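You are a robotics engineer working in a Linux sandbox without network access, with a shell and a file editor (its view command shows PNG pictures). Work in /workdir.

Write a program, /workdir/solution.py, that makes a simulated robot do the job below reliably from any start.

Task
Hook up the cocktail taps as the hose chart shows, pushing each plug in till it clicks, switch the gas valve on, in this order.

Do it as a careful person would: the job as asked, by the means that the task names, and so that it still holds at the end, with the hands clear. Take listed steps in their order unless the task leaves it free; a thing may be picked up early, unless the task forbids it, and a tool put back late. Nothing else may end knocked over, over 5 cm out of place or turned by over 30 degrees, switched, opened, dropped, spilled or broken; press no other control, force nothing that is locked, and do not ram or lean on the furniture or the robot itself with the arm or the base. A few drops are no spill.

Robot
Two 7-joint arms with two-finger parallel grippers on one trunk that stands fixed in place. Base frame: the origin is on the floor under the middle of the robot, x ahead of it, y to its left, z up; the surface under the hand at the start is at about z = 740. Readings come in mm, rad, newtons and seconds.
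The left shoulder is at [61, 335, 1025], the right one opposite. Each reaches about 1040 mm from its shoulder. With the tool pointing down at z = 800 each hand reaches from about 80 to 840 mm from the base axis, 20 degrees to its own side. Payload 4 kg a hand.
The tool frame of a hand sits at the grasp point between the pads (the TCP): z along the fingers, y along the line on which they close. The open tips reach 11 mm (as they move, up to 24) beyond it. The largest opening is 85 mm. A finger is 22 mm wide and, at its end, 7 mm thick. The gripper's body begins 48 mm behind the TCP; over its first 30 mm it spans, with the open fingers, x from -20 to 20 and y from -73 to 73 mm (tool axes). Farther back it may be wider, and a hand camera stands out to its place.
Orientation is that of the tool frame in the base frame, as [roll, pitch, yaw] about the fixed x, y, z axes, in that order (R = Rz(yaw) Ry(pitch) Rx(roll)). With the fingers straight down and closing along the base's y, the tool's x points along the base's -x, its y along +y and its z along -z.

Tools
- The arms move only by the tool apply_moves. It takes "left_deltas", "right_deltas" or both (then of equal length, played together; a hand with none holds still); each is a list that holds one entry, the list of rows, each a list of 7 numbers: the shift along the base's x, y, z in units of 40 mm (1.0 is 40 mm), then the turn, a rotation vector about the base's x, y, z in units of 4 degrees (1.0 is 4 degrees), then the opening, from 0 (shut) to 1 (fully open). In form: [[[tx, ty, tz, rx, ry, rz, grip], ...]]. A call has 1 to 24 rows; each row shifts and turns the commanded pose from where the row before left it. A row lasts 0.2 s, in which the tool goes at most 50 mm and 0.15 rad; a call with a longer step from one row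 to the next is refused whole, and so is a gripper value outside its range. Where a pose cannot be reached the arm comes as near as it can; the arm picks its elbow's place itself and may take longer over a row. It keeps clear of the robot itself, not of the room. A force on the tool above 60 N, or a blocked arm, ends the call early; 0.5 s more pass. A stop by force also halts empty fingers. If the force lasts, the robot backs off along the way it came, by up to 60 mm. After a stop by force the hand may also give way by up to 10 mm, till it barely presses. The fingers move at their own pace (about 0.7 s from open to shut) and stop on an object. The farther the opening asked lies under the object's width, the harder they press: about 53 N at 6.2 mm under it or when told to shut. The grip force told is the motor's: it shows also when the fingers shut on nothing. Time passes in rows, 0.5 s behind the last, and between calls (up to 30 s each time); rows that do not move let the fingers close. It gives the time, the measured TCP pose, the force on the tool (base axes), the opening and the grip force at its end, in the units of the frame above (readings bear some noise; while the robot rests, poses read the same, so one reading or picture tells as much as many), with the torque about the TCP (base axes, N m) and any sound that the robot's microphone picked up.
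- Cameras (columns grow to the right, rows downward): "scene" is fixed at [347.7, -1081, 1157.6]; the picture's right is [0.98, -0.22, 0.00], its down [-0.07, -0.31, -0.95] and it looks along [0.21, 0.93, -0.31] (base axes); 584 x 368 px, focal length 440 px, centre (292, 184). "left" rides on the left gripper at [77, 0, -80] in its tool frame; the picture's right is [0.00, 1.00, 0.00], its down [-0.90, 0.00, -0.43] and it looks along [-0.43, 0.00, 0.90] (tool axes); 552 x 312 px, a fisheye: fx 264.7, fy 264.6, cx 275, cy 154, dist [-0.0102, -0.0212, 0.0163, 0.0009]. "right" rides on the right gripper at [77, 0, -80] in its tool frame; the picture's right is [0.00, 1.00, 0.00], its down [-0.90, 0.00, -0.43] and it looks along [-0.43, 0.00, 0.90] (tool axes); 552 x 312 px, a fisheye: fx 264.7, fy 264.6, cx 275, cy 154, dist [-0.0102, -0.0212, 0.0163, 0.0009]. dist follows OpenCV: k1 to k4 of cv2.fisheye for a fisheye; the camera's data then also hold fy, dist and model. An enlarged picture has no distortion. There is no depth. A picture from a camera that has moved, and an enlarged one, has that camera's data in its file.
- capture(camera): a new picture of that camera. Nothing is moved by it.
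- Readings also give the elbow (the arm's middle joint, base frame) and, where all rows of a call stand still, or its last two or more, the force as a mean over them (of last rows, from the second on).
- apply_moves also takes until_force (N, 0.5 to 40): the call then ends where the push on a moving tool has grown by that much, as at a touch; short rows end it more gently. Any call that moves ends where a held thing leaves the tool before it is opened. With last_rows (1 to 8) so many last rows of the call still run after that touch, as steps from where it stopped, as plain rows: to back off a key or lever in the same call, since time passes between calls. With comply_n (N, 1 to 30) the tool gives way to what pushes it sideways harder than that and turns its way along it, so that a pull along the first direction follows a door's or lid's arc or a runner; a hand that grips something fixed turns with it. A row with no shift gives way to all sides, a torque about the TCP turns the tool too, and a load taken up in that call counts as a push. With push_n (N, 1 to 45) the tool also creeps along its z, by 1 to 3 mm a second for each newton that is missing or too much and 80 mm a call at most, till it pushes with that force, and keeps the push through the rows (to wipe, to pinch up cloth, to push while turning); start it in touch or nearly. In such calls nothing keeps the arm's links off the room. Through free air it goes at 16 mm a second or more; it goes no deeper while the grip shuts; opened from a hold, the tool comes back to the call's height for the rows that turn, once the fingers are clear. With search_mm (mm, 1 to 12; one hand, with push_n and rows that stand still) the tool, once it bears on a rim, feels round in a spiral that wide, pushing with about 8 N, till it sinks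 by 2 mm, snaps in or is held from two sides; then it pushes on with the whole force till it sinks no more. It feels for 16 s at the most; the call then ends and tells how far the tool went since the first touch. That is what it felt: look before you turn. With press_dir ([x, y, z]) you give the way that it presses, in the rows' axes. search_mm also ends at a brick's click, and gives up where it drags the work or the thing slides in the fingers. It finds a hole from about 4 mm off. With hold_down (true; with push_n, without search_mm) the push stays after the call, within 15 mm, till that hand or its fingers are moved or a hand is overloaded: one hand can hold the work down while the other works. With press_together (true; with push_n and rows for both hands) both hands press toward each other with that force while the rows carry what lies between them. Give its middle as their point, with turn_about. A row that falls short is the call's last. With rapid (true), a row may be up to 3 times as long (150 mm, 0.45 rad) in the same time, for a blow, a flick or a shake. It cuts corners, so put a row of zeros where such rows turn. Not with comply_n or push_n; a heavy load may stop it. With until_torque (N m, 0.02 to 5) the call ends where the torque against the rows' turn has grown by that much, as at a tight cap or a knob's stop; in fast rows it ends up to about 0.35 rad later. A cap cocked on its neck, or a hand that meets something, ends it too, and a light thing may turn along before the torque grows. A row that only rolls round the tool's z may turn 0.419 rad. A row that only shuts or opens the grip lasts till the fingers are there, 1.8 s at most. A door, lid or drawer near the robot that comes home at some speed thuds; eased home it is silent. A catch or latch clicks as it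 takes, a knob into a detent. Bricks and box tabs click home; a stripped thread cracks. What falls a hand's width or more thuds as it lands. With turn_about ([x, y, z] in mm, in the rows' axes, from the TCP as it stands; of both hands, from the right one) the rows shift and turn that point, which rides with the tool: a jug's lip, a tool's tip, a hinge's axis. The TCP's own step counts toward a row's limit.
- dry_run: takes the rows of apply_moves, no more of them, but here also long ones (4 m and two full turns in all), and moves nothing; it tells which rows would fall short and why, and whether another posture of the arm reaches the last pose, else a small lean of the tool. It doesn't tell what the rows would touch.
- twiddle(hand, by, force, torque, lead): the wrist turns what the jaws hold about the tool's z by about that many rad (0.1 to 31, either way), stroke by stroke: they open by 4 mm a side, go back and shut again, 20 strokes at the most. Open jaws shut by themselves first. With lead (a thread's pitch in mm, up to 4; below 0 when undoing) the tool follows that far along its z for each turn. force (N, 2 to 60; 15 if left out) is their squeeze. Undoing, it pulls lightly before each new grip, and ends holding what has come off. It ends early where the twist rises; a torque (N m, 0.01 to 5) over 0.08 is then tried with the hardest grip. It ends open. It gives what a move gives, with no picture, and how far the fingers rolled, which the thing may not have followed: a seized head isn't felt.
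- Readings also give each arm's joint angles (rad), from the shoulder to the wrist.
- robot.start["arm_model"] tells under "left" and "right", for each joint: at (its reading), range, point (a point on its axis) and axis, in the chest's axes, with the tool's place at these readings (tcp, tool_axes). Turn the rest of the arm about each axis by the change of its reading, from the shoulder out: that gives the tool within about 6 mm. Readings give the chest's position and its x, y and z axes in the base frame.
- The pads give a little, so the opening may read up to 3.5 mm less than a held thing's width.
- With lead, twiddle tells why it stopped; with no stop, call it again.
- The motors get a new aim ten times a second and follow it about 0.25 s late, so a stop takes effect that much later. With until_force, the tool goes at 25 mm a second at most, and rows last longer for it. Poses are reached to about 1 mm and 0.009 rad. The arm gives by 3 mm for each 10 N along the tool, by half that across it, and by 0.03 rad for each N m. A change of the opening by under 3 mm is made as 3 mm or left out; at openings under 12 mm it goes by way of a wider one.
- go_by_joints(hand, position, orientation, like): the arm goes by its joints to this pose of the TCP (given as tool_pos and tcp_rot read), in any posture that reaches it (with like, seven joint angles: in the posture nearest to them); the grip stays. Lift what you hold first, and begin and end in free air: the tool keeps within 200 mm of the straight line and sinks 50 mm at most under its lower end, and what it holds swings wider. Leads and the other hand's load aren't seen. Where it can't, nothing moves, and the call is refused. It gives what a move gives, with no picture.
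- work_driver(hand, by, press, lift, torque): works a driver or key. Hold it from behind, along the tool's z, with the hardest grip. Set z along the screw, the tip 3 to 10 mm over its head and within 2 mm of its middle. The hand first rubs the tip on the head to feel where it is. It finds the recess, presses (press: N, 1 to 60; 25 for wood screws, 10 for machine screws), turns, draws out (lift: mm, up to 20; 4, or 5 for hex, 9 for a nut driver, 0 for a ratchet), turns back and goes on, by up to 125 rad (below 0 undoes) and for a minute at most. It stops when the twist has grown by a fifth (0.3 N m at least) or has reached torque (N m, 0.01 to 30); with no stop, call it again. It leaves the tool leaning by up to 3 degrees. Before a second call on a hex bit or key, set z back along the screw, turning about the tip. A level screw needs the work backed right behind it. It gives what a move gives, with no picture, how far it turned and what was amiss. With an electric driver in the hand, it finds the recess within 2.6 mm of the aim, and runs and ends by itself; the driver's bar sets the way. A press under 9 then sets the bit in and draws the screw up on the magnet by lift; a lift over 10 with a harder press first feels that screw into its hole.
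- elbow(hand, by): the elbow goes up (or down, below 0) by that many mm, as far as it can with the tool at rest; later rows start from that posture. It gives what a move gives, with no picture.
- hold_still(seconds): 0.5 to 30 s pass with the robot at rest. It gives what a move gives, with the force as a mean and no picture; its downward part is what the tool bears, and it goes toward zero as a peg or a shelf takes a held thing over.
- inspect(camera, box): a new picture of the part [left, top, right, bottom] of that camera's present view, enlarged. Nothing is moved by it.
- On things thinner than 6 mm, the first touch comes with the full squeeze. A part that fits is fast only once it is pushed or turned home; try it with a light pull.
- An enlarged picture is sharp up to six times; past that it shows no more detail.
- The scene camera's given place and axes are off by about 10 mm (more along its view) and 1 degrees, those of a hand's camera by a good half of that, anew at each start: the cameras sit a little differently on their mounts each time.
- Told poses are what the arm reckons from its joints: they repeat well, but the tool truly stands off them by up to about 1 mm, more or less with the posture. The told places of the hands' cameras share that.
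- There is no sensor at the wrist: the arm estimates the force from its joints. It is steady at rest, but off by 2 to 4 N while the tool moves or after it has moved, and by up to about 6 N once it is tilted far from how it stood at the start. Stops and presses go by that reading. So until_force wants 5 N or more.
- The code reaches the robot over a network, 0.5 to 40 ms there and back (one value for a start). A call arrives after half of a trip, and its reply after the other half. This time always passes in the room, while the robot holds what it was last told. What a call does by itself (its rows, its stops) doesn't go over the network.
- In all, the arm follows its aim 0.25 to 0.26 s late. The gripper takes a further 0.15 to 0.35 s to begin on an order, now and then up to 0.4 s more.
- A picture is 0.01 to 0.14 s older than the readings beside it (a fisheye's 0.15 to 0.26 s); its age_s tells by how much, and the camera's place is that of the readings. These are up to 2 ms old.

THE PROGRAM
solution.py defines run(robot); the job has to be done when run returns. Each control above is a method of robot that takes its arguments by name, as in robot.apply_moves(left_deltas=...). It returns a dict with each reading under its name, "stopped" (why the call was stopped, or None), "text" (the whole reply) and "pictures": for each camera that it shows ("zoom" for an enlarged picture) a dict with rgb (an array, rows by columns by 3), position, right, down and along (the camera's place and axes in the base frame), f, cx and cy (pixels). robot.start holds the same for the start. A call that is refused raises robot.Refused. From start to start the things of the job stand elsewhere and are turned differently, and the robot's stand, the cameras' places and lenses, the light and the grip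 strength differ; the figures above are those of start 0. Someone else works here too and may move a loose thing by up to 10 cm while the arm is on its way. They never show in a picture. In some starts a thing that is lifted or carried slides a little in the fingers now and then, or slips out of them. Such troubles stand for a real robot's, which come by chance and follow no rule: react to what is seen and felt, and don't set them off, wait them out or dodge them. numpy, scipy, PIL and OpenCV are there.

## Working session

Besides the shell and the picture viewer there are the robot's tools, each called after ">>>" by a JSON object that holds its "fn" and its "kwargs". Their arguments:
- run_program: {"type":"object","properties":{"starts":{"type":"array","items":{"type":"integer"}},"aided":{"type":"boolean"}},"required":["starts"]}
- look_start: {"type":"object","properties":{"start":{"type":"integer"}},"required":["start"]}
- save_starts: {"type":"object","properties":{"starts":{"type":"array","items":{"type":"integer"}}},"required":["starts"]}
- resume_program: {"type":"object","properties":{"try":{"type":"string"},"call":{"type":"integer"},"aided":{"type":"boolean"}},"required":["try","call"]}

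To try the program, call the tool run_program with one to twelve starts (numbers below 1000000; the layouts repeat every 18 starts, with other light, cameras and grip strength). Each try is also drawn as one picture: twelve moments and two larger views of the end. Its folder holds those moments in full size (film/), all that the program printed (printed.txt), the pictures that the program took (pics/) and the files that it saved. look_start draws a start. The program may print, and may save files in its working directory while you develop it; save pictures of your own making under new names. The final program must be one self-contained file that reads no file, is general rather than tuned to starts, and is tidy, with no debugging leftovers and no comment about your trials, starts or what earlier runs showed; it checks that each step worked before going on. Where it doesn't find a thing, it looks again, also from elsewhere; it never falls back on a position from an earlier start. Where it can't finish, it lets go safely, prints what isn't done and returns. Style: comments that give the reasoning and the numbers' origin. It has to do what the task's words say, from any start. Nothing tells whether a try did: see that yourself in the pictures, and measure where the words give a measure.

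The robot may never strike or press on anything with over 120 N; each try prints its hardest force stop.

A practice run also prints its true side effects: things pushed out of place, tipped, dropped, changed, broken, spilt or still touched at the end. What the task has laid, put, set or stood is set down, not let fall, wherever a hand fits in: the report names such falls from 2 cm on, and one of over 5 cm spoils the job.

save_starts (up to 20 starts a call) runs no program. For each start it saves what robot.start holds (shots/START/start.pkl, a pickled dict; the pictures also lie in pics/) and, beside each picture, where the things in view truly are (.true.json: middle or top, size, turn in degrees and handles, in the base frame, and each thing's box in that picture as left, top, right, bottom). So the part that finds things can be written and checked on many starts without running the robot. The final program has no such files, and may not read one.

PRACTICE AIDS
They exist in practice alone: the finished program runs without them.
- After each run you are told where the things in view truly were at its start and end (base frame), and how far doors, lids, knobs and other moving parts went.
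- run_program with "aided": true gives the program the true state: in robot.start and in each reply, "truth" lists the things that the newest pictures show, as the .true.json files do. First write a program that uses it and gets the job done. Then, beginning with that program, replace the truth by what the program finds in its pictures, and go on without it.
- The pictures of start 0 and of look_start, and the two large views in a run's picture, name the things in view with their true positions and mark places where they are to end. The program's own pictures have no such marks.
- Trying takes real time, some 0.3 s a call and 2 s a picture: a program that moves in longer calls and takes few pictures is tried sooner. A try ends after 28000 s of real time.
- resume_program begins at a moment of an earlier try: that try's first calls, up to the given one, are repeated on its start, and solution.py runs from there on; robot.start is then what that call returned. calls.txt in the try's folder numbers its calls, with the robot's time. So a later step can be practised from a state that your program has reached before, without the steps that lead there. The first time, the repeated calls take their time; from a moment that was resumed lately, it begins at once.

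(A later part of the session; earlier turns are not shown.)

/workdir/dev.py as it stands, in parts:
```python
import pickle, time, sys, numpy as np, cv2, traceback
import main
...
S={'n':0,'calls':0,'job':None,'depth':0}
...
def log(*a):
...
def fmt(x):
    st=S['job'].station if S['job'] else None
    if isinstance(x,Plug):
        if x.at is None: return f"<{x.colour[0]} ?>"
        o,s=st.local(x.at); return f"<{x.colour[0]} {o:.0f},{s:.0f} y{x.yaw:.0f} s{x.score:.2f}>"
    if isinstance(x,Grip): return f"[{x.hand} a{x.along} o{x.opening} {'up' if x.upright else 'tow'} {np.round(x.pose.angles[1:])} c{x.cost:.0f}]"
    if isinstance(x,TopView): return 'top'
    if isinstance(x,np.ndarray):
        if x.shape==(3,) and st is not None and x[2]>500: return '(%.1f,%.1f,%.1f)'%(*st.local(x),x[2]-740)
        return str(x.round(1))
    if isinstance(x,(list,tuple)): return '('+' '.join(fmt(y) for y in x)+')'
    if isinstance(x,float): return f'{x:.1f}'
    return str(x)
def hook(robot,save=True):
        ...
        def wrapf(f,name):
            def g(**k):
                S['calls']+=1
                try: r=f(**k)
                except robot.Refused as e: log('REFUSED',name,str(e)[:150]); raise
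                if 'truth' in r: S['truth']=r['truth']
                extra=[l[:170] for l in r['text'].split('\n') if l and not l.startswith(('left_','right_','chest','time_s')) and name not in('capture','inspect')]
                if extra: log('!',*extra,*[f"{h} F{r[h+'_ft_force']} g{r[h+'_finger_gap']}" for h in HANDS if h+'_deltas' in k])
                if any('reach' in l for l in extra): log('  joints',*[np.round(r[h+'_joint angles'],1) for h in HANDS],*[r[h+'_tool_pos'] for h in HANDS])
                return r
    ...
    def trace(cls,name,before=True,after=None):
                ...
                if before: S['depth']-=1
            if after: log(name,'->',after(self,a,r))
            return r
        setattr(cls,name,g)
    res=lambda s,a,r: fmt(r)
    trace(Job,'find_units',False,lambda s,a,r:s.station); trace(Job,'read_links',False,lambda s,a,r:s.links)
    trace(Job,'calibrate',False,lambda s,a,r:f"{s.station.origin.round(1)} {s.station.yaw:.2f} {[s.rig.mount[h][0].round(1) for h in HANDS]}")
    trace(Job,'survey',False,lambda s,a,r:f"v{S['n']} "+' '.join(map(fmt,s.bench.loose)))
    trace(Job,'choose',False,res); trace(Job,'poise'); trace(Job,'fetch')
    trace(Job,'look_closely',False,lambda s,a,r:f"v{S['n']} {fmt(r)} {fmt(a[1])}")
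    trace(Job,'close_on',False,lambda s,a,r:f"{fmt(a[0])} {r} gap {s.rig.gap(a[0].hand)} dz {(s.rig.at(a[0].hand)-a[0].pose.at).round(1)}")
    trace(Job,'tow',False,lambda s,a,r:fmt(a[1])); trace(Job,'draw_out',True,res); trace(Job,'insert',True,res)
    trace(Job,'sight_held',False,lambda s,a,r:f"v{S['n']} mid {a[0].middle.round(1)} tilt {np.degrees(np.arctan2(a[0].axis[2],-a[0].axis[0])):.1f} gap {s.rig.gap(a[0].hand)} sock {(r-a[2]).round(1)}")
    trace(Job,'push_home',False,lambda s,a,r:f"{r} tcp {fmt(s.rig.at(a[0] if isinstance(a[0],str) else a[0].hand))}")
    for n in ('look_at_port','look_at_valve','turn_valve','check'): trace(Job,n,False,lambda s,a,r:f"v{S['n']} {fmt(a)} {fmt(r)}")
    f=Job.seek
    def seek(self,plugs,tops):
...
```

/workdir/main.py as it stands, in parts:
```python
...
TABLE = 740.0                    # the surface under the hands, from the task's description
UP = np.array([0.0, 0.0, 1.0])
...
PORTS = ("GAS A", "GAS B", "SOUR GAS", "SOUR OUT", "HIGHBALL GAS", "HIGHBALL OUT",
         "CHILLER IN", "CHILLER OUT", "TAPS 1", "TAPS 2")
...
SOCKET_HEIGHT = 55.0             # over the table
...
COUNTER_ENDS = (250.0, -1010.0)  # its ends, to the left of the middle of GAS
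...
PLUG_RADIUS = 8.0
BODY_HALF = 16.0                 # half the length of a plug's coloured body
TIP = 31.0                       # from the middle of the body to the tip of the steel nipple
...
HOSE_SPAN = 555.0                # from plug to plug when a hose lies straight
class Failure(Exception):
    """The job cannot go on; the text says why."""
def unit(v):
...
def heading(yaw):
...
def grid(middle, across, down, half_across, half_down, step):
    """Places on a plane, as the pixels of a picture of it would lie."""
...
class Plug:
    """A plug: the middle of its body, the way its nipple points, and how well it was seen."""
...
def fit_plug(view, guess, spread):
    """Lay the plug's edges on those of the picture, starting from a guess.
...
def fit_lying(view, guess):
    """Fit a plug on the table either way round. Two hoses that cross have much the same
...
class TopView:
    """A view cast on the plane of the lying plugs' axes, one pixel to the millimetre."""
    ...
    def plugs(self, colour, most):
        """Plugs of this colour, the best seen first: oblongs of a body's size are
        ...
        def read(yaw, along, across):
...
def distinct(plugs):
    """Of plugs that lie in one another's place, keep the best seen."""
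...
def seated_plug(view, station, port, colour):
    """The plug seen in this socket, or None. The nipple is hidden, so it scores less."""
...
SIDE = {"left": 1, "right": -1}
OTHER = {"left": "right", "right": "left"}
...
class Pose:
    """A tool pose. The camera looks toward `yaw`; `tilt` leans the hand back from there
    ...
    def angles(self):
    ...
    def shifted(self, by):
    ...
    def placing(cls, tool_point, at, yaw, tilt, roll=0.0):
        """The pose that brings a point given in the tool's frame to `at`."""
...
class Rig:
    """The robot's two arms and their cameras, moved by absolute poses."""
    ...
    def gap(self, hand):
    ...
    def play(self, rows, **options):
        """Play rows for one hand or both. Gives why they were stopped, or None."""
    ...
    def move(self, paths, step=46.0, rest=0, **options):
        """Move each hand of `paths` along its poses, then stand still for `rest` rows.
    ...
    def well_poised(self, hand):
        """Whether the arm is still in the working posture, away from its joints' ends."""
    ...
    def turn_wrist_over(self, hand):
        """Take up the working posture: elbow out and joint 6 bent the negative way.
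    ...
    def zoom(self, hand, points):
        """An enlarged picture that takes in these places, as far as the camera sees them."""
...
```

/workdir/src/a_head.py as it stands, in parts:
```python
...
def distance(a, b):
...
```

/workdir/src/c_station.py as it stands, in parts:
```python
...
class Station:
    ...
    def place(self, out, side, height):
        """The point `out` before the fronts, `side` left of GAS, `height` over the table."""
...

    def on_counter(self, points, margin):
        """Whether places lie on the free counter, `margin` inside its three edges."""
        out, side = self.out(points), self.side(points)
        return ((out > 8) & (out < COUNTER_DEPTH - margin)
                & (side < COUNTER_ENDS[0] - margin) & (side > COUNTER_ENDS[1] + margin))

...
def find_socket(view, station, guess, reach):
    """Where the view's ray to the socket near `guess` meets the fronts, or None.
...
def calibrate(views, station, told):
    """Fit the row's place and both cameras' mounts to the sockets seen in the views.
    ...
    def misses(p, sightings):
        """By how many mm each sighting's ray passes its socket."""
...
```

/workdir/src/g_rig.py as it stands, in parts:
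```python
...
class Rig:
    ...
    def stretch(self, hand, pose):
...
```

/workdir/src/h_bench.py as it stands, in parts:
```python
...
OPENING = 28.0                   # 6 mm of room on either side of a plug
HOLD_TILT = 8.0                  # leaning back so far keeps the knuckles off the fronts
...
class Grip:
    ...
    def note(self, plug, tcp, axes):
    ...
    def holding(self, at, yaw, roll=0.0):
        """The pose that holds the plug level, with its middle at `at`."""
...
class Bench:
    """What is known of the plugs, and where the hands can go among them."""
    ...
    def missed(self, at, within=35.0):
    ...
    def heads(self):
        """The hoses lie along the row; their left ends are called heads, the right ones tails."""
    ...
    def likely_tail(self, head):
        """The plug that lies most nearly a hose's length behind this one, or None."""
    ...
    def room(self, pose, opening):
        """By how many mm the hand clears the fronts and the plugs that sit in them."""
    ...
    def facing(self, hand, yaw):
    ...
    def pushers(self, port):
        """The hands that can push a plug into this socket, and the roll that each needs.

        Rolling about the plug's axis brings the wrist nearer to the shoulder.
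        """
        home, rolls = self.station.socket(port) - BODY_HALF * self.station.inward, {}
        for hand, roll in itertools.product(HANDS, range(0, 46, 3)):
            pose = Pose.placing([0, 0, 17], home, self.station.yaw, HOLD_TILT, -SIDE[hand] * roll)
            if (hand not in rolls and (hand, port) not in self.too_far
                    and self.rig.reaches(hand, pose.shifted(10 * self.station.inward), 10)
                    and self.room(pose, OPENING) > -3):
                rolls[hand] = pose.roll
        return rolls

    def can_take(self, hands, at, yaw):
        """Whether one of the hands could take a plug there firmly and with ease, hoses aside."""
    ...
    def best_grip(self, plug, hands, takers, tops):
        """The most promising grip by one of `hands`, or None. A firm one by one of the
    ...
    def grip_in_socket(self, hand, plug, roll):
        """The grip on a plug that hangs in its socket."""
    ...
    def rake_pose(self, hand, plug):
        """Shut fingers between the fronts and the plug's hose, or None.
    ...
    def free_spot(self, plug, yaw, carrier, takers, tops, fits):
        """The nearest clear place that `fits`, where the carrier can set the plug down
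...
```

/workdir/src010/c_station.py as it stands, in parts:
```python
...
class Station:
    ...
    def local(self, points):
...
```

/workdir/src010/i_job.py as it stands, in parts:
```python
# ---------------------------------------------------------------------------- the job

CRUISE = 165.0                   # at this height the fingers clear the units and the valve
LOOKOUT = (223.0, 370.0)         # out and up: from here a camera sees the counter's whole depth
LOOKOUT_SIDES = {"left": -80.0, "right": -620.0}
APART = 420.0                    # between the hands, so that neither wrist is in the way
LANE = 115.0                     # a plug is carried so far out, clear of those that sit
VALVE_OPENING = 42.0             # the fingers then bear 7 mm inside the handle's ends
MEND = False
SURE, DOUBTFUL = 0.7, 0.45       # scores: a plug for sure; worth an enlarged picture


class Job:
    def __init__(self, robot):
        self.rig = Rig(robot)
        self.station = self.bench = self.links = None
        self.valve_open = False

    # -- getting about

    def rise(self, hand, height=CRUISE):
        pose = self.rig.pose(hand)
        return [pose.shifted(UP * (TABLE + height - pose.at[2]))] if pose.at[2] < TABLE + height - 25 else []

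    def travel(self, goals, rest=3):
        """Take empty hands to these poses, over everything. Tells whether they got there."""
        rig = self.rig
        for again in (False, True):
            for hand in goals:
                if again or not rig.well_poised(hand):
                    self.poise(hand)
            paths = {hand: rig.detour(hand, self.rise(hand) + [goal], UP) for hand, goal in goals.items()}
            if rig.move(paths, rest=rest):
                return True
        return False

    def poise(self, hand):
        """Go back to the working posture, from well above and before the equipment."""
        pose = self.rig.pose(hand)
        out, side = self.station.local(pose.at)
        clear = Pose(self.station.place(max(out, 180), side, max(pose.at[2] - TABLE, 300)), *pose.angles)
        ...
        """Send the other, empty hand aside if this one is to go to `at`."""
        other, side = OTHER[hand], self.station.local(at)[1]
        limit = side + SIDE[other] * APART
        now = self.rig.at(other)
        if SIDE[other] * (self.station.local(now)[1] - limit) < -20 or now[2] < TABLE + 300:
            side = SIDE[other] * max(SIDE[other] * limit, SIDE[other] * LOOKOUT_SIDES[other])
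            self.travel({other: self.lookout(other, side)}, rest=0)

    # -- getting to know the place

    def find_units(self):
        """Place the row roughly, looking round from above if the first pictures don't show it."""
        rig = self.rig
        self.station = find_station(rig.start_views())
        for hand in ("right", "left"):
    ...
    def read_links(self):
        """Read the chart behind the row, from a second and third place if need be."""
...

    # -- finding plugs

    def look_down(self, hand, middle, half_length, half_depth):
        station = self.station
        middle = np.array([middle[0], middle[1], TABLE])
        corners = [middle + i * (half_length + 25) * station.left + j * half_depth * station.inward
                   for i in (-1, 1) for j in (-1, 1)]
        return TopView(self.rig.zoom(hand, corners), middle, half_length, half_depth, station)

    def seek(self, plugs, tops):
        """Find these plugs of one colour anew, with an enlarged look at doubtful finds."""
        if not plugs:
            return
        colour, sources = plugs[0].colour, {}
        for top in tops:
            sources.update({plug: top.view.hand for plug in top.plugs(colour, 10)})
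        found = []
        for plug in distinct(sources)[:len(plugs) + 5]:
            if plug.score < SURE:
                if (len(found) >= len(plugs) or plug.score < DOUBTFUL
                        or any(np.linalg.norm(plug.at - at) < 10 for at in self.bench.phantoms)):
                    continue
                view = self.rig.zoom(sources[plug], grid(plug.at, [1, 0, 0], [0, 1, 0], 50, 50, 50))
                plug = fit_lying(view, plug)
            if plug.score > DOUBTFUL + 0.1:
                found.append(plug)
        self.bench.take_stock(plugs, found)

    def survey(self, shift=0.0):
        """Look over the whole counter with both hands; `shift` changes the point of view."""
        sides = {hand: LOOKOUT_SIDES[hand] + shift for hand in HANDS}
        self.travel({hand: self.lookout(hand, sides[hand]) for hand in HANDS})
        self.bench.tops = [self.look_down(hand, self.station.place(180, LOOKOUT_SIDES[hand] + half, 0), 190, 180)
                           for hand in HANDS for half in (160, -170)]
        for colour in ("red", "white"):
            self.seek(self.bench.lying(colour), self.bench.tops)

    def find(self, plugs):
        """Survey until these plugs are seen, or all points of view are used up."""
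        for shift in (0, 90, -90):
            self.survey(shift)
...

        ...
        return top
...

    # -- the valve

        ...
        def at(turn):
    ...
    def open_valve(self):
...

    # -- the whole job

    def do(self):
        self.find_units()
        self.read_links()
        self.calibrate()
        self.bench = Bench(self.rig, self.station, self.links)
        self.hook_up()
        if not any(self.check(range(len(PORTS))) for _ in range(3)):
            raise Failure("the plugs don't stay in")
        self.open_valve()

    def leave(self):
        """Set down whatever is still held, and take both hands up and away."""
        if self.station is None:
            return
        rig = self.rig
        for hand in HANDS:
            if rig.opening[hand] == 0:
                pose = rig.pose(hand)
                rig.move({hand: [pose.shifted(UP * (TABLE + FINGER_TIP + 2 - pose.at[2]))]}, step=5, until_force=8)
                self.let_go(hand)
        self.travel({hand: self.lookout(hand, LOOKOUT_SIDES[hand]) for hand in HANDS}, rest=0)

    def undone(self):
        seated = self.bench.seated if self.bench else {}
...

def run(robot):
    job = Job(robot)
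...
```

```bash
cd /workdir; sed -i 's/and self.room(pose, OPENING) > -3):/and self.room(pose, OPENING) > 0):/' src/h_bench.py
python3 - <<'E'
old=open('src010/i_job.py').read()
def part(a,b): return old[old.index(a):old.index(b)]
know=part('    # -- getting to know the place','    # -- finding plugs')
valve=part('    # -- the valve','    # -- the whole job')
new='''# ---------------------------------------------------------------------------- the job

CRUISE = 165.0                   # at this height the fingers clear the units and the valve
LOOKOUT = (223.0, 370.0)         # out and up: from here a camera sees the counter's whole depth
LOOKOUT_SIDES = {"left": -80.0, "right": -620.0}
APART = 420.0                    # between the hands, so that neither wrist is in the way
DRAW_HEIGHT = 100.0              # a hose is drawn with its head over the other plugs
DRAWN_SPAN = 548.0               # its tail then lies so far behind, measured along the table
AT_EASE = 400.0                  # a hose with one end in rests with the other so far to the side
DOORSTEP = 62.0                  # plugs come down so far out, inside the finished hoses' loops
VALVE_OPENING = 42.0             # the fingers then bear 7 mm inside the handle's ends
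SURE, DOUBTFUL = 0.7, 0.45       # scores: a plug for sure; worth an enlarged picture


class Job:
    def __init__(self, robot):
        self.rig = Rig(robot)
        self.station = self.bench = self.links = None
        self.held = {}               # hand: its grip
        self.left_at = None          # where a plug last left the fingers
        self.strangers = []          # the other hoses' plugs, as they lay when this one was begun
        self.valve_open = False

    # -- getting about

    def rise(self, hand):
        pose = self.rig.pose(hand)
        short = TABLE + CRUISE - pose.at[2]
        return [pose.shifted(short * UP)] if short > 25 else []

    def travel(self, goals, rest=3):
        """Take empty hands to these poses, over everything. Tells whether they got there."""
        for again in (False, True):
            for hand in goals:
                if again or not self.rig.well_poised(hand):
                    self.poise(hand)
            if self.rig.move({hand: self.rise(hand) + [goal] for hand, goal in goals.items()}, rest=rest):
                return True
        return False

    def poise(self, hand):
        """Go back to the working posture, from well above and before the equipment."""
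        station, pose = self.station, self.rig.pose(hand)
        clear = station.place(max(station.out(pose.at), 180), station.side(pose.at),
                              max(pose.at[2] - TABLE, 300))
        self.rig.move({hand: self.rise(hand) + [Pose(clear, *pose.angles)]})
        self.rig.turn_wrist_over(hand)

    def lookout(self, side):
        return Pose(self.station.place(LOOKOUT[0], side, LOOKOUT[1]), self.station.yaw)

    def make_way(self, hand, at):
        """Send the other hand aside, if it is empty, as this one is to go to `at`."""
        other = OTHER[hand]
        now, way = self.rig.at(other), SIDE[other]
        limit = way * self.station.side(at) + APART
        if other not in self.held and (way * self.station.side(now) < limit - 20 or now[2] < TABLE + 300):
            self.travel({other: self.lookout(way * max(limit, way * LOOKOUT_SIDES[other]))}, rest=0)

'''+know+'''    # -- finding plugs

    def look_down(self, hand, middle, half_length, half_depth):
        station = self.station
        middle = np.array([middle[0], middle[1], TABLE])
        corners = [middle + i * (half_length + 25) * station.left + j * half_depth * station.inward
                   for i in (-1, 1) for j in (-1, 1)]
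        return TopView(self.rig.zoom(hand, corners), middle, half_length, half_depth, station)

    def seek(self, colour, tops, behind, most):
        """The plugs of this colour in the top views, of which there are `most` at the most.
        Doubtful finds get an enlarged look."""
        sources = {plug: top.view.hand for top in tops for plug in top.plugs(colour, 10, behind)}
        found = []
        for plug in distinct(sources)[:most + 4]:
            if DOUBTFUL < plug.score < SURE and len(found) <= most:
                view = self.rig.zoom(sources[plug], grid(plug.at, [1, 0, 0], [0, 1, 0], 50, 50, 50))
                plug = fit_lying(view, plug)
            elif plug.score < SURE:
                continue
            if plug.score > DOUBTFUL + 0.1:
                found.append(plug)
        return found

    def survey(self, shift, behind):
        """Look over the whole counter with both hands; `shift` changes the point of view."""
        bench = self.bench
        self.travel({hand: self.lookout(LOOKOUT_SIDES[hand] + shift) for hand in HANDS})
        bench.tops = [self.look_down(hand, self.station.place(180, LOOKOUT_SIDES[hand] + half, 0), 190, 180)
                      for hand in HANDS for half in (160, -170)]
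        wanting = [colour for *ports, colour in self.links for port in ports if port not in bench.seated]
        bench.loose = [plug for colour in sorted(set(wanting))
                       for plug in self.seek(colour, bench.tops, behind, wanting.count(colour))]

    def look_closely(self, hand, plug):
        """Hover over a plug and place it exactly. Gives the top view, or None if it has gone."""
        over = plug.at + 32 * heading(plug.yaw)      # the plug is then 12 degrees off the vertical
        pose = Pose(np.array([over[0], over[1], TABLE + CRUISE]), self.bench.facing(hand, plug.yaw))
        self.make_way(hand, pose.at)
        if not self.travel({hand: pose}):
            return None
        top = self.look_down(hand, plug.at, 55, 55)
        finds = top.plugs(plug.colour, 3, plug.at - HOSE_SPAN * plug.axis) + [fit_lying(top.view, plug)]
        near = [seen for seen in finds if distance(seen.at, plug.at) < 30 and seen.score > DOUBTFUL + 0.05]
        if not near:
            return None
        seen = max(near, key=lambda seen: seen.score - distance(seen.at, plug.at) / 100)
        plug.at, plug.axis, plug.score = seen.at, seen.axis, seen.score
        return top

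    # -- taking plugs and setting them down

    def holds(self, grip):
        """By the opening: a body is 16 mm thick, a nipple or ferrule 7 to 9, and the pads give."""
        low, high = (13.0, 17.5) if abs(grip.along) < BODY_HALF else (3.0, 11.0)
        return self.held.get(grip.hand) is grip and low < self.rig.gap(grip.hand) < high

    def held_plug(self, grip):
        """The plug where the grip has it, by the arm's readings."""
        axes = self.rig.axes(grip.hand)
        return Plug(grip.plug.colour, self.rig.at(grip.hand) + axes @ grip.middle, axes @ grip.axis)

    def descend(self, hand, pose):
        """Go down along the fingers, the last part by feel. Gives how far short they stay."""
        rig, back = self.rig, -pose.axes[:, 2]
        if (rig.move({hand: [pose.shifted(120 * back), pose.shifted(55 * back)]}, step=30)
                and rig.move({hand: [pose.shifted(10 * back)]}, step=5, until_force=10)):
            rig.move({hand: [pose]}, step=2.5, until_force=10)
        return distance(rig.at(hand), pose.at)

    def close_on(self, grip):
        """Go down to the grip and shut. Tells whether the plug is held; if not, the hand is up again."""
        rig, hand = self.rig, grip.hand
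        rig.opening[hand] = grip.opening
        short = self.descend(hand, grip.pose)
        if short < 9:                                # else the fingers stand on something, above the plug
            rig.grip(hand, 0)
            self.held[hand] = grip
        if not self.holds(grip):
            self.let_go(hand, grip.opening + 3)
            return False
        grip.firm &= short < 3
        grip.note(grip.plug, rig.at(hand), rig.axes(hand))
        grip.middle[1] = 0                           # shutting has centred it
        return True

    def let_go(self, hand, opening=OPENING):
        if hand in self.held:
            self.left_at = self.held_plug(self.held.pop(hand)).at
        self.rig.grip(hand, opening)
        self.rig.shift(hand, -110 * self.rig.axes(hand)[:, 2], step=25)

    def rake(self, hand, plug):
        """Pull a plug that lies too near the fronts for any grip away from them by its hose."""
        rig, pose = self.rig, self.bench.rake_pose(hand, plug)
        if pose:
            rig.opening[hand] = 0.0
            self.travel({hand: pose.shifted(-170 * pose.axes[:, 2])})
            if self.descend(hand, pose) < 14:
                rig.shift(hand, -75 * self.station.inward, step=5, until_force=20)
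            rig.shift(hand, -110 * pose.axes[:, 2], step=25)
            rig.opening[hand] = OPENING

    def take(self, plug, takers, tops):
        """One try at gripping the plug, firmly with one of the takers if that can be done.
        Gives the grip, or None if the plug has to be looked for anew."""
        bench, free = self.bench, [hand for hand in HANDS if hand not in self.held]
        grip = bench.best_grip(plug, free, takers, tops)
        hand = grip.hand if grip else min(free, key=lambda hand: distance(plug.at, self.rig.shoulder[hand]))
        self.rig.opening[hand] = OPENING
        top = self.look_closely(hand, plug)
        grip = top and bench.best_grip(plug, [hand], takers, [top])
        if grip and self.close_on(grip):
            return grip
        if top and not grip and self.station.out(plug.at) < 80:
            self.rake(hand, plug)
        bench.misses.append(plug.at + (grip.along if grip else 10) * plug.axis)
        return None

    def put_down(self, grip, takers=(), tops=(), fits=None, yaw=None):
        """Set the held plug down: on a clear spot that `fits`, if one is found, else where it is."""
        rig, hand, plug = self.rig, grip.hand, grip.plug
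        if fits and self.holds(grip):
            held, start = self.held_plug(grip), rig.pose(hand)
            yaw = start.yaw if yaw is None else self.bench.facing(hand, yaw)
            plug.at, plug.axis = held.at + (TABLE + PLUG_RADIUS - held.at[2]) * UP, heading(held.yaw)
            spot = self.bench.free_spot(plug, yaw, hand, takers, tops, fits)
            if spot is not None:
                self.make_way(hand, spot)
                # On a long way the fingers must clear other plugs, on a short one only hoses.
                height = max(held.at[2] - spot[2], min(20 + distance(spot, plug.at) / 8, 50))
                over = Pose.placing(grip.middle, spot + height * UP, yaw, grip.pose.tilt,
                                    np.clip(grip.pose.roll, -16, 16))
                lifted = start.shifted((spot[2] + height - held.at[2]) * UP)
                rig.move({hand: [lifted, over]}, step=15, until_force=15)
        if self.holds(grip):
            rig.shift(hand, (TABLE + PLUG_RADIUS + 1 - self.held_plug(grip).at[2]) * UP, step=8, until_force=8)
        plug.axis = heading(self.held_plug(grip).yaw)
        self.let_go(hand, grip.opening)
        plug.at = np.array([*self.left_at[:2], TABLE + PLUG_RADIUS])

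    def fetch(self, plug, takers, tops, fits):
        """Get a firm grip on the plug with one of the takers, towing it to a better place
        that `fits` if need be. Gives the grip, or None if it has to be looked for anew."""
        for _ in range(3):
            grip = self.take(plug, takers, tops)
            if grip is None or grip.firm:
                return grip
            self.put_down(grip, takers, tops, fits)
        return None

    # -- finding a hose's other end

    def draw(self, lead, out, side):
        """Draw the hose to the left by its head. This goes by feel, as the tail may catch
        in a finished hose; it is then given slack and pulled a little harder."""
        rig, station = self.rig, self.station
        goal = lead.holding(station.place(out, side, DRAW_HEIGHT), station.yaw + 90)
        for force in (10, 14, 18):
            lifted = rig.pose("left").shifted((goal.at - rig.at("left")) * UP)
            if rig.move({"left": [lifted, goal]}, step=20, until_force=force) or not self.holds(lead):
                return
            rig.shift("left", -40 * station.left, step=20)

    def watch_tail(self, lead):
        """The plug that has followed the held head, or None; and the top view."""
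        station, bench, head = self.station, self.bench, self.held_plug(lead)
        side = station.side(head.at) - DRAWN_SPAN
        self.travel({"right": self.lookout(side)})
        top = self.look_down("right", station.place(180, side + 30, 0), 150, 180)
        tails = [plug for plug in self.seek(head.colour, [top], head.at, 2)
                 if plug.axis @ head.axis < 0 and -90 < distance(plug.at, head.at) - HOSE_SPAN < 30]

        def doubt(plug):
            lay_there = any(distance(plug.at, other.at) < 15 for other in self.strangers)
            return (abs(distance(plug.at, head.at) - HOSE_SPAN) - 200 * plug.score
                    + 40 * (lay_there + bench.missed(plug.at)))

        return min(tails, key=doubt, default=None), top

    def one_hose(self, lead, grip):
        """Whether the two held plugs are ends of one hose: it then comes taut as the hands part."""
        rig = self.rig
        rig.shift("right", 5 * UP, rest=2)
        line = self.held_plug(lead).at - self.held_plug(grip).at
        before, way = rig.force("right"), unit(line)
        rig.shift("left", (HOSE_SPAN + 45) * way - line, step=3, rest=2, until_force=8)
        taut = rig.reading["stopped"] or (rig.force("right") - before) @ way > 3
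        span = distance(self.held_plug(lead).at, self.held_plug(grip).at)
        rig.shift("left", (HOSE_SPAN - 25 - span) * way, step=20)
        return bool(taut) and span > HOSE_SPAN - 25 and self.holds(lead) and self.holds(grip)

    def take_tail(self, lead, link):
        """Draw the hose by its head till the tail lies where the right hand can take it.
        Gives that grip, or None.

        The tail must first pass every finished hose's end that isn't between this one's
        sockets; else the one would be wound round the other when it is brought back.
        """
        station, bench, head = self.station, self.bench, self.held_plug(lead)
        limit = max((PORT_SIDES[port] for port in bench.seated if port > link[1]), default=COUNTER_ENDS[1])
        lane = max(limit + 55, COUNTER_ENDS[0] + 15 - DRAWN_SPAN)
        # A drawn tail loses its offset from the head's line by 1/e in each length of the hose.
        # It is steered clear of the fronts, and into the middle of any loop over the lane.
        was = station.out((bench.likely_tail(head) or head).at)
        looped = any(PORT_SIDES[port] > lane for port in bench.seated)
        kept = math.exp(-max(lane + DRAWN_SPAN - station.side(head.at), 50) / HOSE_SPAN)
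        out = np.clip((np.clip(was, 125, 150 if looped else 280) - kept * was) / (1 - kept), 110, 290)
        for further, aside in ((0, 0), (25, 0), (45, 50), (60, -50)):
            self.draw(lead, out + aside, lane + further + DRAWN_SPAN)
            head = self.held_plug(lead)
            if not self.holds(lead):
                break
            tail, top = self.watch_tail(lead)
            if tail is None or station.side(tail.at) < limit + 25:
                continue
            grip = self.fetch(tail, ["right"], [top], lambda spots: (
                (station.side(spots) > limit + 45) & (distance(spots, head.at) < HOSE_SPAN - 5)))
            if grip and self.one_hose(lead, grip):
                return grip
            if grip:
                self.put_down(grip)
                bench.misses.append(tail.at)
        return None

    # -- pushing plugs in

    def bring(self, grip, port, roll, height):
        """Swing the held plug round to before its socket, at this height over the table.
        If the left hand holds the hose's head, it goes along so that the hose stays slack."""
        rig, station, hand = self.rig, self.station, grip.hand
        held, start, goal = self.held_plug(grip), rig.pose(hand), PORT_SIDES[port]
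        side, out = station.side(held.at), station.out(held.at)
        paths = {hand: [
            start.shifted((TABLE + height - held.at[2]) * UP),
            grip.holding(station.place(max((out + DOORSTEP) / 2, 100), (side + goal) / 2, height),
                         (start.yaw + station.yaw) / 2, roll / 2),
            *(grip.holding(station.place(DOORSTEP, goal, up), station.yaw, roll)
              for up in (height, SOCKET_HEIGHT))]}
        if hand == "right" and "left" in self.held:
            lead = self.held["left"]
            sides = (side + HOSE_SPAN - 50, (side + goal) / 2 + AT_EASE + 60, goal + AT_EASE)
            outs = (station.out(self.held_plug(lead).at), 200, 200)
            paths["left"] = [lead.holding(station.place(out, side, max(height, 120)), station.yaw + 90)
                             for out, side in zip(outs, sides)]
        self.make_way(hand, station.place(0, -SIDE[hand] * max(-SIDE[hand] * side, -SIDE[hand] * goal), 0))
        lost = [other for other in paths if other != hand and not self.holds(self.held[other])]
        there = not lost and rig.move(paths, step=22)
        if not there and len(paths) > 1 and not self.holds(self.held["left"]):
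            self.let_go("left")                      # the head has slipped out; the tail goes on alone
            return self.holds(grip) and self.bring(grip, port, roll, height)
        return there and self.holds(grip)

    def sight_held(self, grip, socket):
        """Measure whether the plug has slid in the fingers; gives where the socket is seen."""
        guess = self.held_plug(grip)
        view = self.rig.zoom(grip.hand, grid(guess.at + 8 * guess.axis, guess.axis, self.station.left, 40, 20, 20))
        starts = [Plug(guess.colour, guess.at + along * guess.axis, unit(guess.axis + up * UP))
                  for along, up in ((0, 0), (-5, 0), (5, 0), (0, 0.2), (0, -0.2))]
        plug = max((fit_plug(view, start, (5, 1.5, 1, 2, 3)) for start in starts),
                   key=lambda fit: fit.score - distance(fit.at, guess.at) / 200
                   - distance(fit.axis, guess.axis) / 4)
        if plug.score > DOUBTFUL + 0.05:
            grip.note(plug, view.tcp, view.tool_axes)
        seen = find_socket(view, self.station, socket, 4)
        return socket if seen is None else seen

    def push_home(self, hand):
        """From 2 mm before the socket, push ever harder till the latch clicks; tells whether
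        it has. If the tip stays on the rim, the hand first feels round for the hole."""
        rig, inward = self.rig, self.station.inward
        start, clicks = rig.at(hand), rig.clicks
        for force in (12, 25, 40):
            rig.shift(hand, 45 * inward, step=3, until_force=force)
            if rig.clicks == clicks and (rig.at(hand) - start) @ inward < 5:
                rig.play({hand: [[0.0] * 6] * 4}, push_n=15, search_mm=5, press_dir=inward.tolist())
            if rig.clicks > clicks or (rig.at(hand) - start) @ inward < 5:
                break
        return rig.clicks > clicks

    def insert(self, grip, port, roll):
        """Push the held plug into the socket before it and let go. Tells whether it clicked."""
        rig, station, hand = self.rig, self.station, grip.hand

        def aimed(socket, gap):
            return grip.holding(socket - (gap + TIP) * station.inward, station.yaw, roll)

        for _ in range(3):
            if not (rig.move({hand: [aimed(station.socket(port), 14)]}, step=15, rest=3) and self.holds(grip)):
                break
            seen = self.sight_held(grip, station.socket(port))
            if self.bench.room(aimed(seen, BODY_HALF - TIP), 2 * PLUG_RADIUS) < -3:
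                break                                # it has slid so that the hand would strike
            rig.move({hand: [aimed(seen, 2)]}, step=6, until_force=10)
            if self.push_home(hand):
                self.let_go(hand)
                self.bench.seated[port] = grip.plug.colour
                return True
            rig.shift(hand, -25 * station.inward, step=5)
        return False

    # -- one hose

    def choose(self, colour):
        """The head to begin with, or None. The outermost hose goes first, as a finished
        hose's loop could push it off the counter."""
        bench = self.bench

        def cost(head):
            tail, grip = bench.likely_tail(head), bench.best_grip(head, HANDS, ["left"], bench.tops)
            out = (self.station.out(head.at) + self.station.out((tail or head).at)) / 2
            return ((grip.cost if grip else 60) - out + 60 * (tail is None) + 40 * bench.missed(head.at)
                    + 1000 * max(SURE - head.score, 0))

        return min((head for head in bench.heads() if head.colour == colour), key=cost, default=None)

    def clear_way(self, chosen, port):
        """Tow one other head to the left, if the coming loop would lie over it or leave no
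        room to get it away from the fronts. Tells whether anything was touched."""
        station, bench = self.station, self.bench
        for head in bench.heads():
            margin = 70 if station.out(head.at) > 60 else 250
            if (head is not chosen and station.side(head.at) < min(PORT_SIDES[port] + margin, 70)
                    and head.score > SURE - 0.08 and bench.missed(head.at) < 3):
                grip = self.take(head, HANDS, bench.tops)
                if grip and grip.hand == "left":
                    self.put_down(grip, ["left"], bench.tops, lambda spots: station.side(spots) > 80,
                                  station.yaw + 90)
                elif grip:
                    self.put_down(grip, ["left"], bench.tops, station.on_counter)
                return True
        return False

    def lay(self, link):
        """Begin a hose: take both its ends, push the tail in and then the head."""
        station, bench, (head_port, tail_port, colour) = self.station, self.bench, link
        head = self.choose(colour)
        if head is None or self.clear_way(head, head_port):
            return
        self.strangers = [plug for plug in bench.loose if plug is not head]
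        lead = self.fetch(head, ["left"], bench.tops, station.on_counter)
        if lead is None:
            return
        for _ in range(3):
            grip = self.take_tail(lead, link) if self.holds(lead) else None
            if grip is None:
                break
            # High over the finished hoses; but low where the hose passes under them.
            far = abs(station.side(grip.plug.at) - PORT_SIDES[tail_port]) > 90
            roll = bench.pushers(tail_port).get("right", 0)
            if self.bring(grip, tail_port, roll, 150 if far else 65) and self.insert(grip, tail_port, roll):
                if "left" in self.held:
                    self.close_loop(lead, head_port, tail_port)
                return
            if self.holds(grip):
                self.rig.move({"right": [grip.holding(
                    station.place(130, station.side(self.held_plug(grip).at), 80), station.yaw - 70)]}, step=15)
            self.put_down(grip)
        if "left" in self.held:
            self.put_down(lead, ["left"], bench.tops, station.on_counter)
            bench.misses.append(head.at)

    def close_loop(self, grip, port, partner):
        """Push in the held plug of a hose that sits in `partner` already. If that fails or
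        this hand can't reach the socket, it is set down where the stiff hose is at ease."""
        station, bench, hand = self.station, self.bench, grip.hand
        roll, anchor = bench.pushers(port).get(hand), station.socket(partner)
        # The nearer the two sockets, the farther out the loop stands: it is then swung
        # higher, so that it comes down on the loose hoses and doesn't sweep them away.
        height = 235 - 0.4 * abs(PORT_SIDES[port] - PORT_SIDES[partner])
        if roll is not None and self.holds(grip):
            there = self.bring(grip, port, roll, height)
            if there and self.insert(grip, port, roll):
                return
            if not there and self.holds(grip) and len(bench.pushers(port)) > 1:
                bench.too_far.add((hand, port))
            if self.holds(grip):
                self.rig.shift(hand, (TABLE + height - self.held_plug(grip).at[2]) * UP, step=15)
        way = math.copysign(1, partner - port)
        self.put_down(grip, bench.pushers(port), bench.tops, lambda spots: (
            np.abs(distance(spots, anchor) - AT_EASE - 30) < 35) & (way * (spots - anchor) @ station.left > 0),
            station.yaw + 80 * way)

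    def finish(self, port, partner, colour):
        """Fetch the loose end of the hose that sits in `partner`, and push it in."""
        bench, anchor = self.bench, self.station.socket(partner)

        def doubt(plug):
            lay_there = any(distance(plug.at, other.at) < 20 for other in self.strangers)
            return (min(distance(plug.at, self.left_at), 200) + 400 * lay_there
                    + 60 * bench.missed(plug.at) - 500 * plug.score)

        plug = min((plug for plug in bench.loose if plug.colour == colour
                    and distance(plug.at, anchor) < HOSE_SPAN + 20), key=doubt, default=None)
        grip = plug and self.fetch(plug, bench.pushers(port), bench.tops,
                                   lambda spots: distance(spots, anchor) < AT_EASE + 70)
        if grip:
            self.close_loop(grip, port, partner)

    def hook_up(self, link):
        """Work on one line of the chart till both its plugs are in, looking afresh after each setback."""
        *ports, colour = link
        for attempt in range(15):
            done = [port for port in ports if port in self.bench.seated]
            if len(done) == 2:
                return
            shift = (0, 0, 70, -70)[attempt % 4]
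            if done:
                self.survey(shift, self.station.socket(done[0]))
                self.finish(sum(ports) - done[0], done[0], colour)
            else:
                self.survey(shift, self.station.place(180, np.mean(PORT_SIDES), 0))
                self.lay(link)
        if not all(port in self.bench.seated for port in ports):
            raise Failure(f"the hose from {PORTS[ports[0]]} to {PORTS[ports[1]]} can't be hooked up")

    # -- checking

    def look_at_port(self, port):
        """The plug that is seen in a socket, home or not, or None; and whether the hole is seen."""
        rig, station = self.rig, self.station
        socket = station.socket(port)
        over = Pose(station.place(35, PORT_SIDES[port], CRUISE), station.yaw, HOLD_TILT)
        hand = min(HANDS, key=lambda hand: rig.stretch(hand, over))
        self.make_way(hand, over.at)
        self.travel({hand: over})
        view = rig.zoom(hand, grid(socket - 25 * station.inward, station.left, station.inward, 40, 40, 40))
        return (seated_plug(view, station, port, self.bench.seated[port]),
                find_socket(view, station, socket, 3) is not None)

    def check(self):
        """Look that every plug is still home, and press home those that have come out a
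        little. Tells whether nothing was amiss."""
        station, bench, sound = self.station, self.bench, True
        for port in range(len(PORTS)):
            plug, hole = self.look_at_port(port)
            if (station.out(plug.at) < BODY_HALF + 4) if plug else not hole:
                continue
            sound = False
            del bench.seated[port]
            if plug:
                hand, roll = min(bench.pushers(port).items(), key=lambda item: abs(item[1]))
                grip = bench.grip_in_socket(hand, plug, roll)
                self.make_way(hand, plug.at)
                self.travel({hand: grip.pose.shifted(-120 * grip.pose.axes[:, 2])})
                if self.close_on(grip):
                    partner = next(i + j - port for i, j, _ in self.links if port in (i, j))
                    self.rig.shift(hand, -25 * station.inward, step=3, until_force=40)
                    self.close_loop(grip, port, partner)
        return sound

'''+valve+'''    # -- the whole job

    def do(self):
        self.find_units()
        self.read_links()
        self.calibrate()
        self.bench = Bench(self.rig, self.station)
        for _ in range(3):
            # From right to left: the heads, by which the hoses are drawn, stay uncovered.
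            for link in sorted(self.links, key=lambda link: -link[1]):
                self.hook_up(link)
            if self.check():
                self.open_valve()
                return
        raise Failure("the plugs don't stay in")

    def leave(self):
        """Set down whatever is still held, and take both hands up and away."""
        for grip in list(self.held.values()):
            self.put_down(grip, HANDS, self.bench.tops, self.station.on_counter)
        if self.station:
            self.travel({hand: self.lookout(LOOKOUT_SIDES[hand]) for hand in HANDS}, rest=0)

'''+old[old.index('    def undone(self):'):]
open('src/i_job.py','w').write(new)
s=open('src/c_station.py').read().replace('def on_counter(self, points, margin):','def on_counter(self, points, margin=0.0):'); open('src/c_station.py','w').write(s)

# ---- dev hooks
s=open('dev.py').read()
s=s.replace("o,s=st.local(x.at);","o,s=st.out(x.at),st.side(x.at);").replace("(*st.local(x),x[2]-740)","(st.out(x),st.side(x),x[2]-740)")
s=s.replace("""{'up' if x.upright else 'tow'} {np.round(x.pose.angles[1:])} c{x.cost:.0f}]\"""","""{'firm' if x.firm else 'tow'} r{x.pose.roll:.0f} c{x.cost:.0f}]\"""")
s=s.replace("    if isinstance(x,float): return f'{x:.1f}'","    if callable(x): return ''\n    if isinstance(x,float): return f'{x:.1f}'")
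a=s.index("                extra=[l[:170]"); b=s.index("                return r\n            return g\n        setattr(robot")
s=s[:a]+'''                extra=[l for l in r['text'].split('\\n') if l and not l.startswith(('left_','right_','chest','time_s','stops so far')) and 'joints allow' not in l and name not in('capture','inspect')]
                extra=[re.sub(r'; the commanded pose.*|\\(the readings are.*?\\)','',l).replace('the force on the tool changed by as much as was asked','TOUCH').replace('stopped in row ','r')[:170] for l in extra]
                if extra: log('!',*extra,*[f"{h} F{r[h+'_ft_force']} g{r[h+'_finger_gap']}" for h in HANDS if h+'_deltas' in k])
                if any('reach' in l or 'block' in l or 'short' in l for l in extra): log('  joints',*[np.round(r[h+'_joint angles'],1) for h in HANDS],*[fmt(np.array(r[h+'_tool_pos'])) for h in HANDS])
'''+s[b:]
s=s.replace("import pickle, time, sys,","import re, pickle, time, sys,")
a=s.index("    trace(Job,'choose'"); b=s.index("def run(robot):")
s=s[:a]+'''    trace(Job,'choose',False,res); trace(Job,'poise'); trace(Job,'rake'); trace(Job,'hook_up'); trace(Job,'finish')
    trace(Job,'clear_way',False,res)
    trace(Job,'look_closely',False,lambda s,a,r:f"v{S['n']} {fmt(r)} {fmt(a[1])}")
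    trace(Job,'descend',False,lambda s,a,r:f"{r:.1f} {fmt(s.rig.at(a[0]))}")
    trace(Job,'close_on',False,lambda s,a,r:f"{fmt(a[0])} {r} gap {s.rig.gap(a[0].hand)}")
    trace(Job,'put_down',False,lambda s,a,r:fmt(a[0].plug))
    trace(Job,'draw',False,lambda s,a,r:f"{fmt(a[1:])} {fmt(s.held_plug(a[0]))} g{s.rig.gap('left')}")
    trace(Job,'watch_tail',False,lambda s,a,r:f"v{S['n']} {fmt(r[0])}")
    trace(Job,'one_hose',False,res)
    trace(Job,'bring',False,lambda s,a,r:f"{a[0].hand} {fmt(a[1:])} {r} "+' '.join(f"{h[0]}F{s.rig.force(h)}" for h in HANDS))
    trace(Job,'insert',False,lambda s,a,r:f"{a[1]} {r}")
    trace(Job,'sight_held',False,lambda s,a,r:f"v{S['n']} mid {a[0].middle.round(1)} tilt {np.degrees(np.arctan2(a[0].axis[2],-a[0].axis[0])):.1f} gap {s.rig.gap(a[0].hand)} sock {(r-a[1]).round(1)}")
    trace(Job,'push_home',False,lambda s,a,r:f"{r} {fmt(s.held_plug(s.held[a[0]]).at)}")
    for n in ('look_at_port','look_at_valve','turn_valve','check'): trace(Job,n,False,lambda s,a,r:f"v{S['n']} {fmt(a)} {fmt(r)}")
    sh=Rig.shift
    def shift(self,hand,by,**k):
        r=sh(self,hand,by,**k); j=S['job']
        if sys._getframe(1).f_code.co_name=='one_hose' and 'until_force' in k: log('span %.1f'%distance(*[j.held_plug(g).at for g in j.held.values()]),self.force('right'))
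        return r
    Rig.shift=shift
    g=Job.calibrate
    def calib(self):
        g(self)
        pickle.dump(dict(station=self.station,mount=self.rig.mount,links=self.links,lens=self.rig.lens,shoulder=self.rig.shoulder,start={k:v for k,v in robot.start.items() if k in('arm_model','pictures')}),open('state.pkl','wb'))
    Job.calibrate=calib
'''+s[b:]
open('dev.py','w').write(s)
E
./build.sh; python3 -m pyflakes main.py 2>/dev/null; grep -n "\.local(\|wrist_distance\|detour" main.py; sed -n '/^def read_chart/,/^# ----/p' main.py | tail -22
```

```text
        near = np.arange(guess - 7, guess + 8)
        profile = cv2.blur(ink[:8].mean(0)[None], (CHART_LINE - 1, 1))[0]
        columns.append(near[profile[near].argmax()])
    faintest = min(ink[:8, c].mean() for c in columns)
    drawn = cv2.dilate(ink, np.ones((3, 3), np.uint8)) > max(0.5 * faintest, 0.04)

    def run(cells):
        return len(cells) if cells.all() else int(cells.argmin())

    partners = []
    for column in columns:
        row = max(0, run(drawn[:, column]) - CHART_LINE // 2 - 2)
        right, left = run(drawn[row, column:]), run(drawn[row, column::-1])
        end = column + (right - CHART_LINE // 2 if right > left else CHART_LINE // 2 - left)
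        partners.append(int(np.abs(np.array(columns) - end).argmin()))
    colours = ["red" if redness[:8, c].mean() > 0.4 else "white" for c in columns]
    if any(j == i or partners[j] != i or colours[i] != colours[j] for i, j in enumerate(partners)):
        return None
    return [(i, j, colours[i]) for i, j in enumerate(partners) if i < j]


# ---------------------------------------------------------------------------- plugs
```

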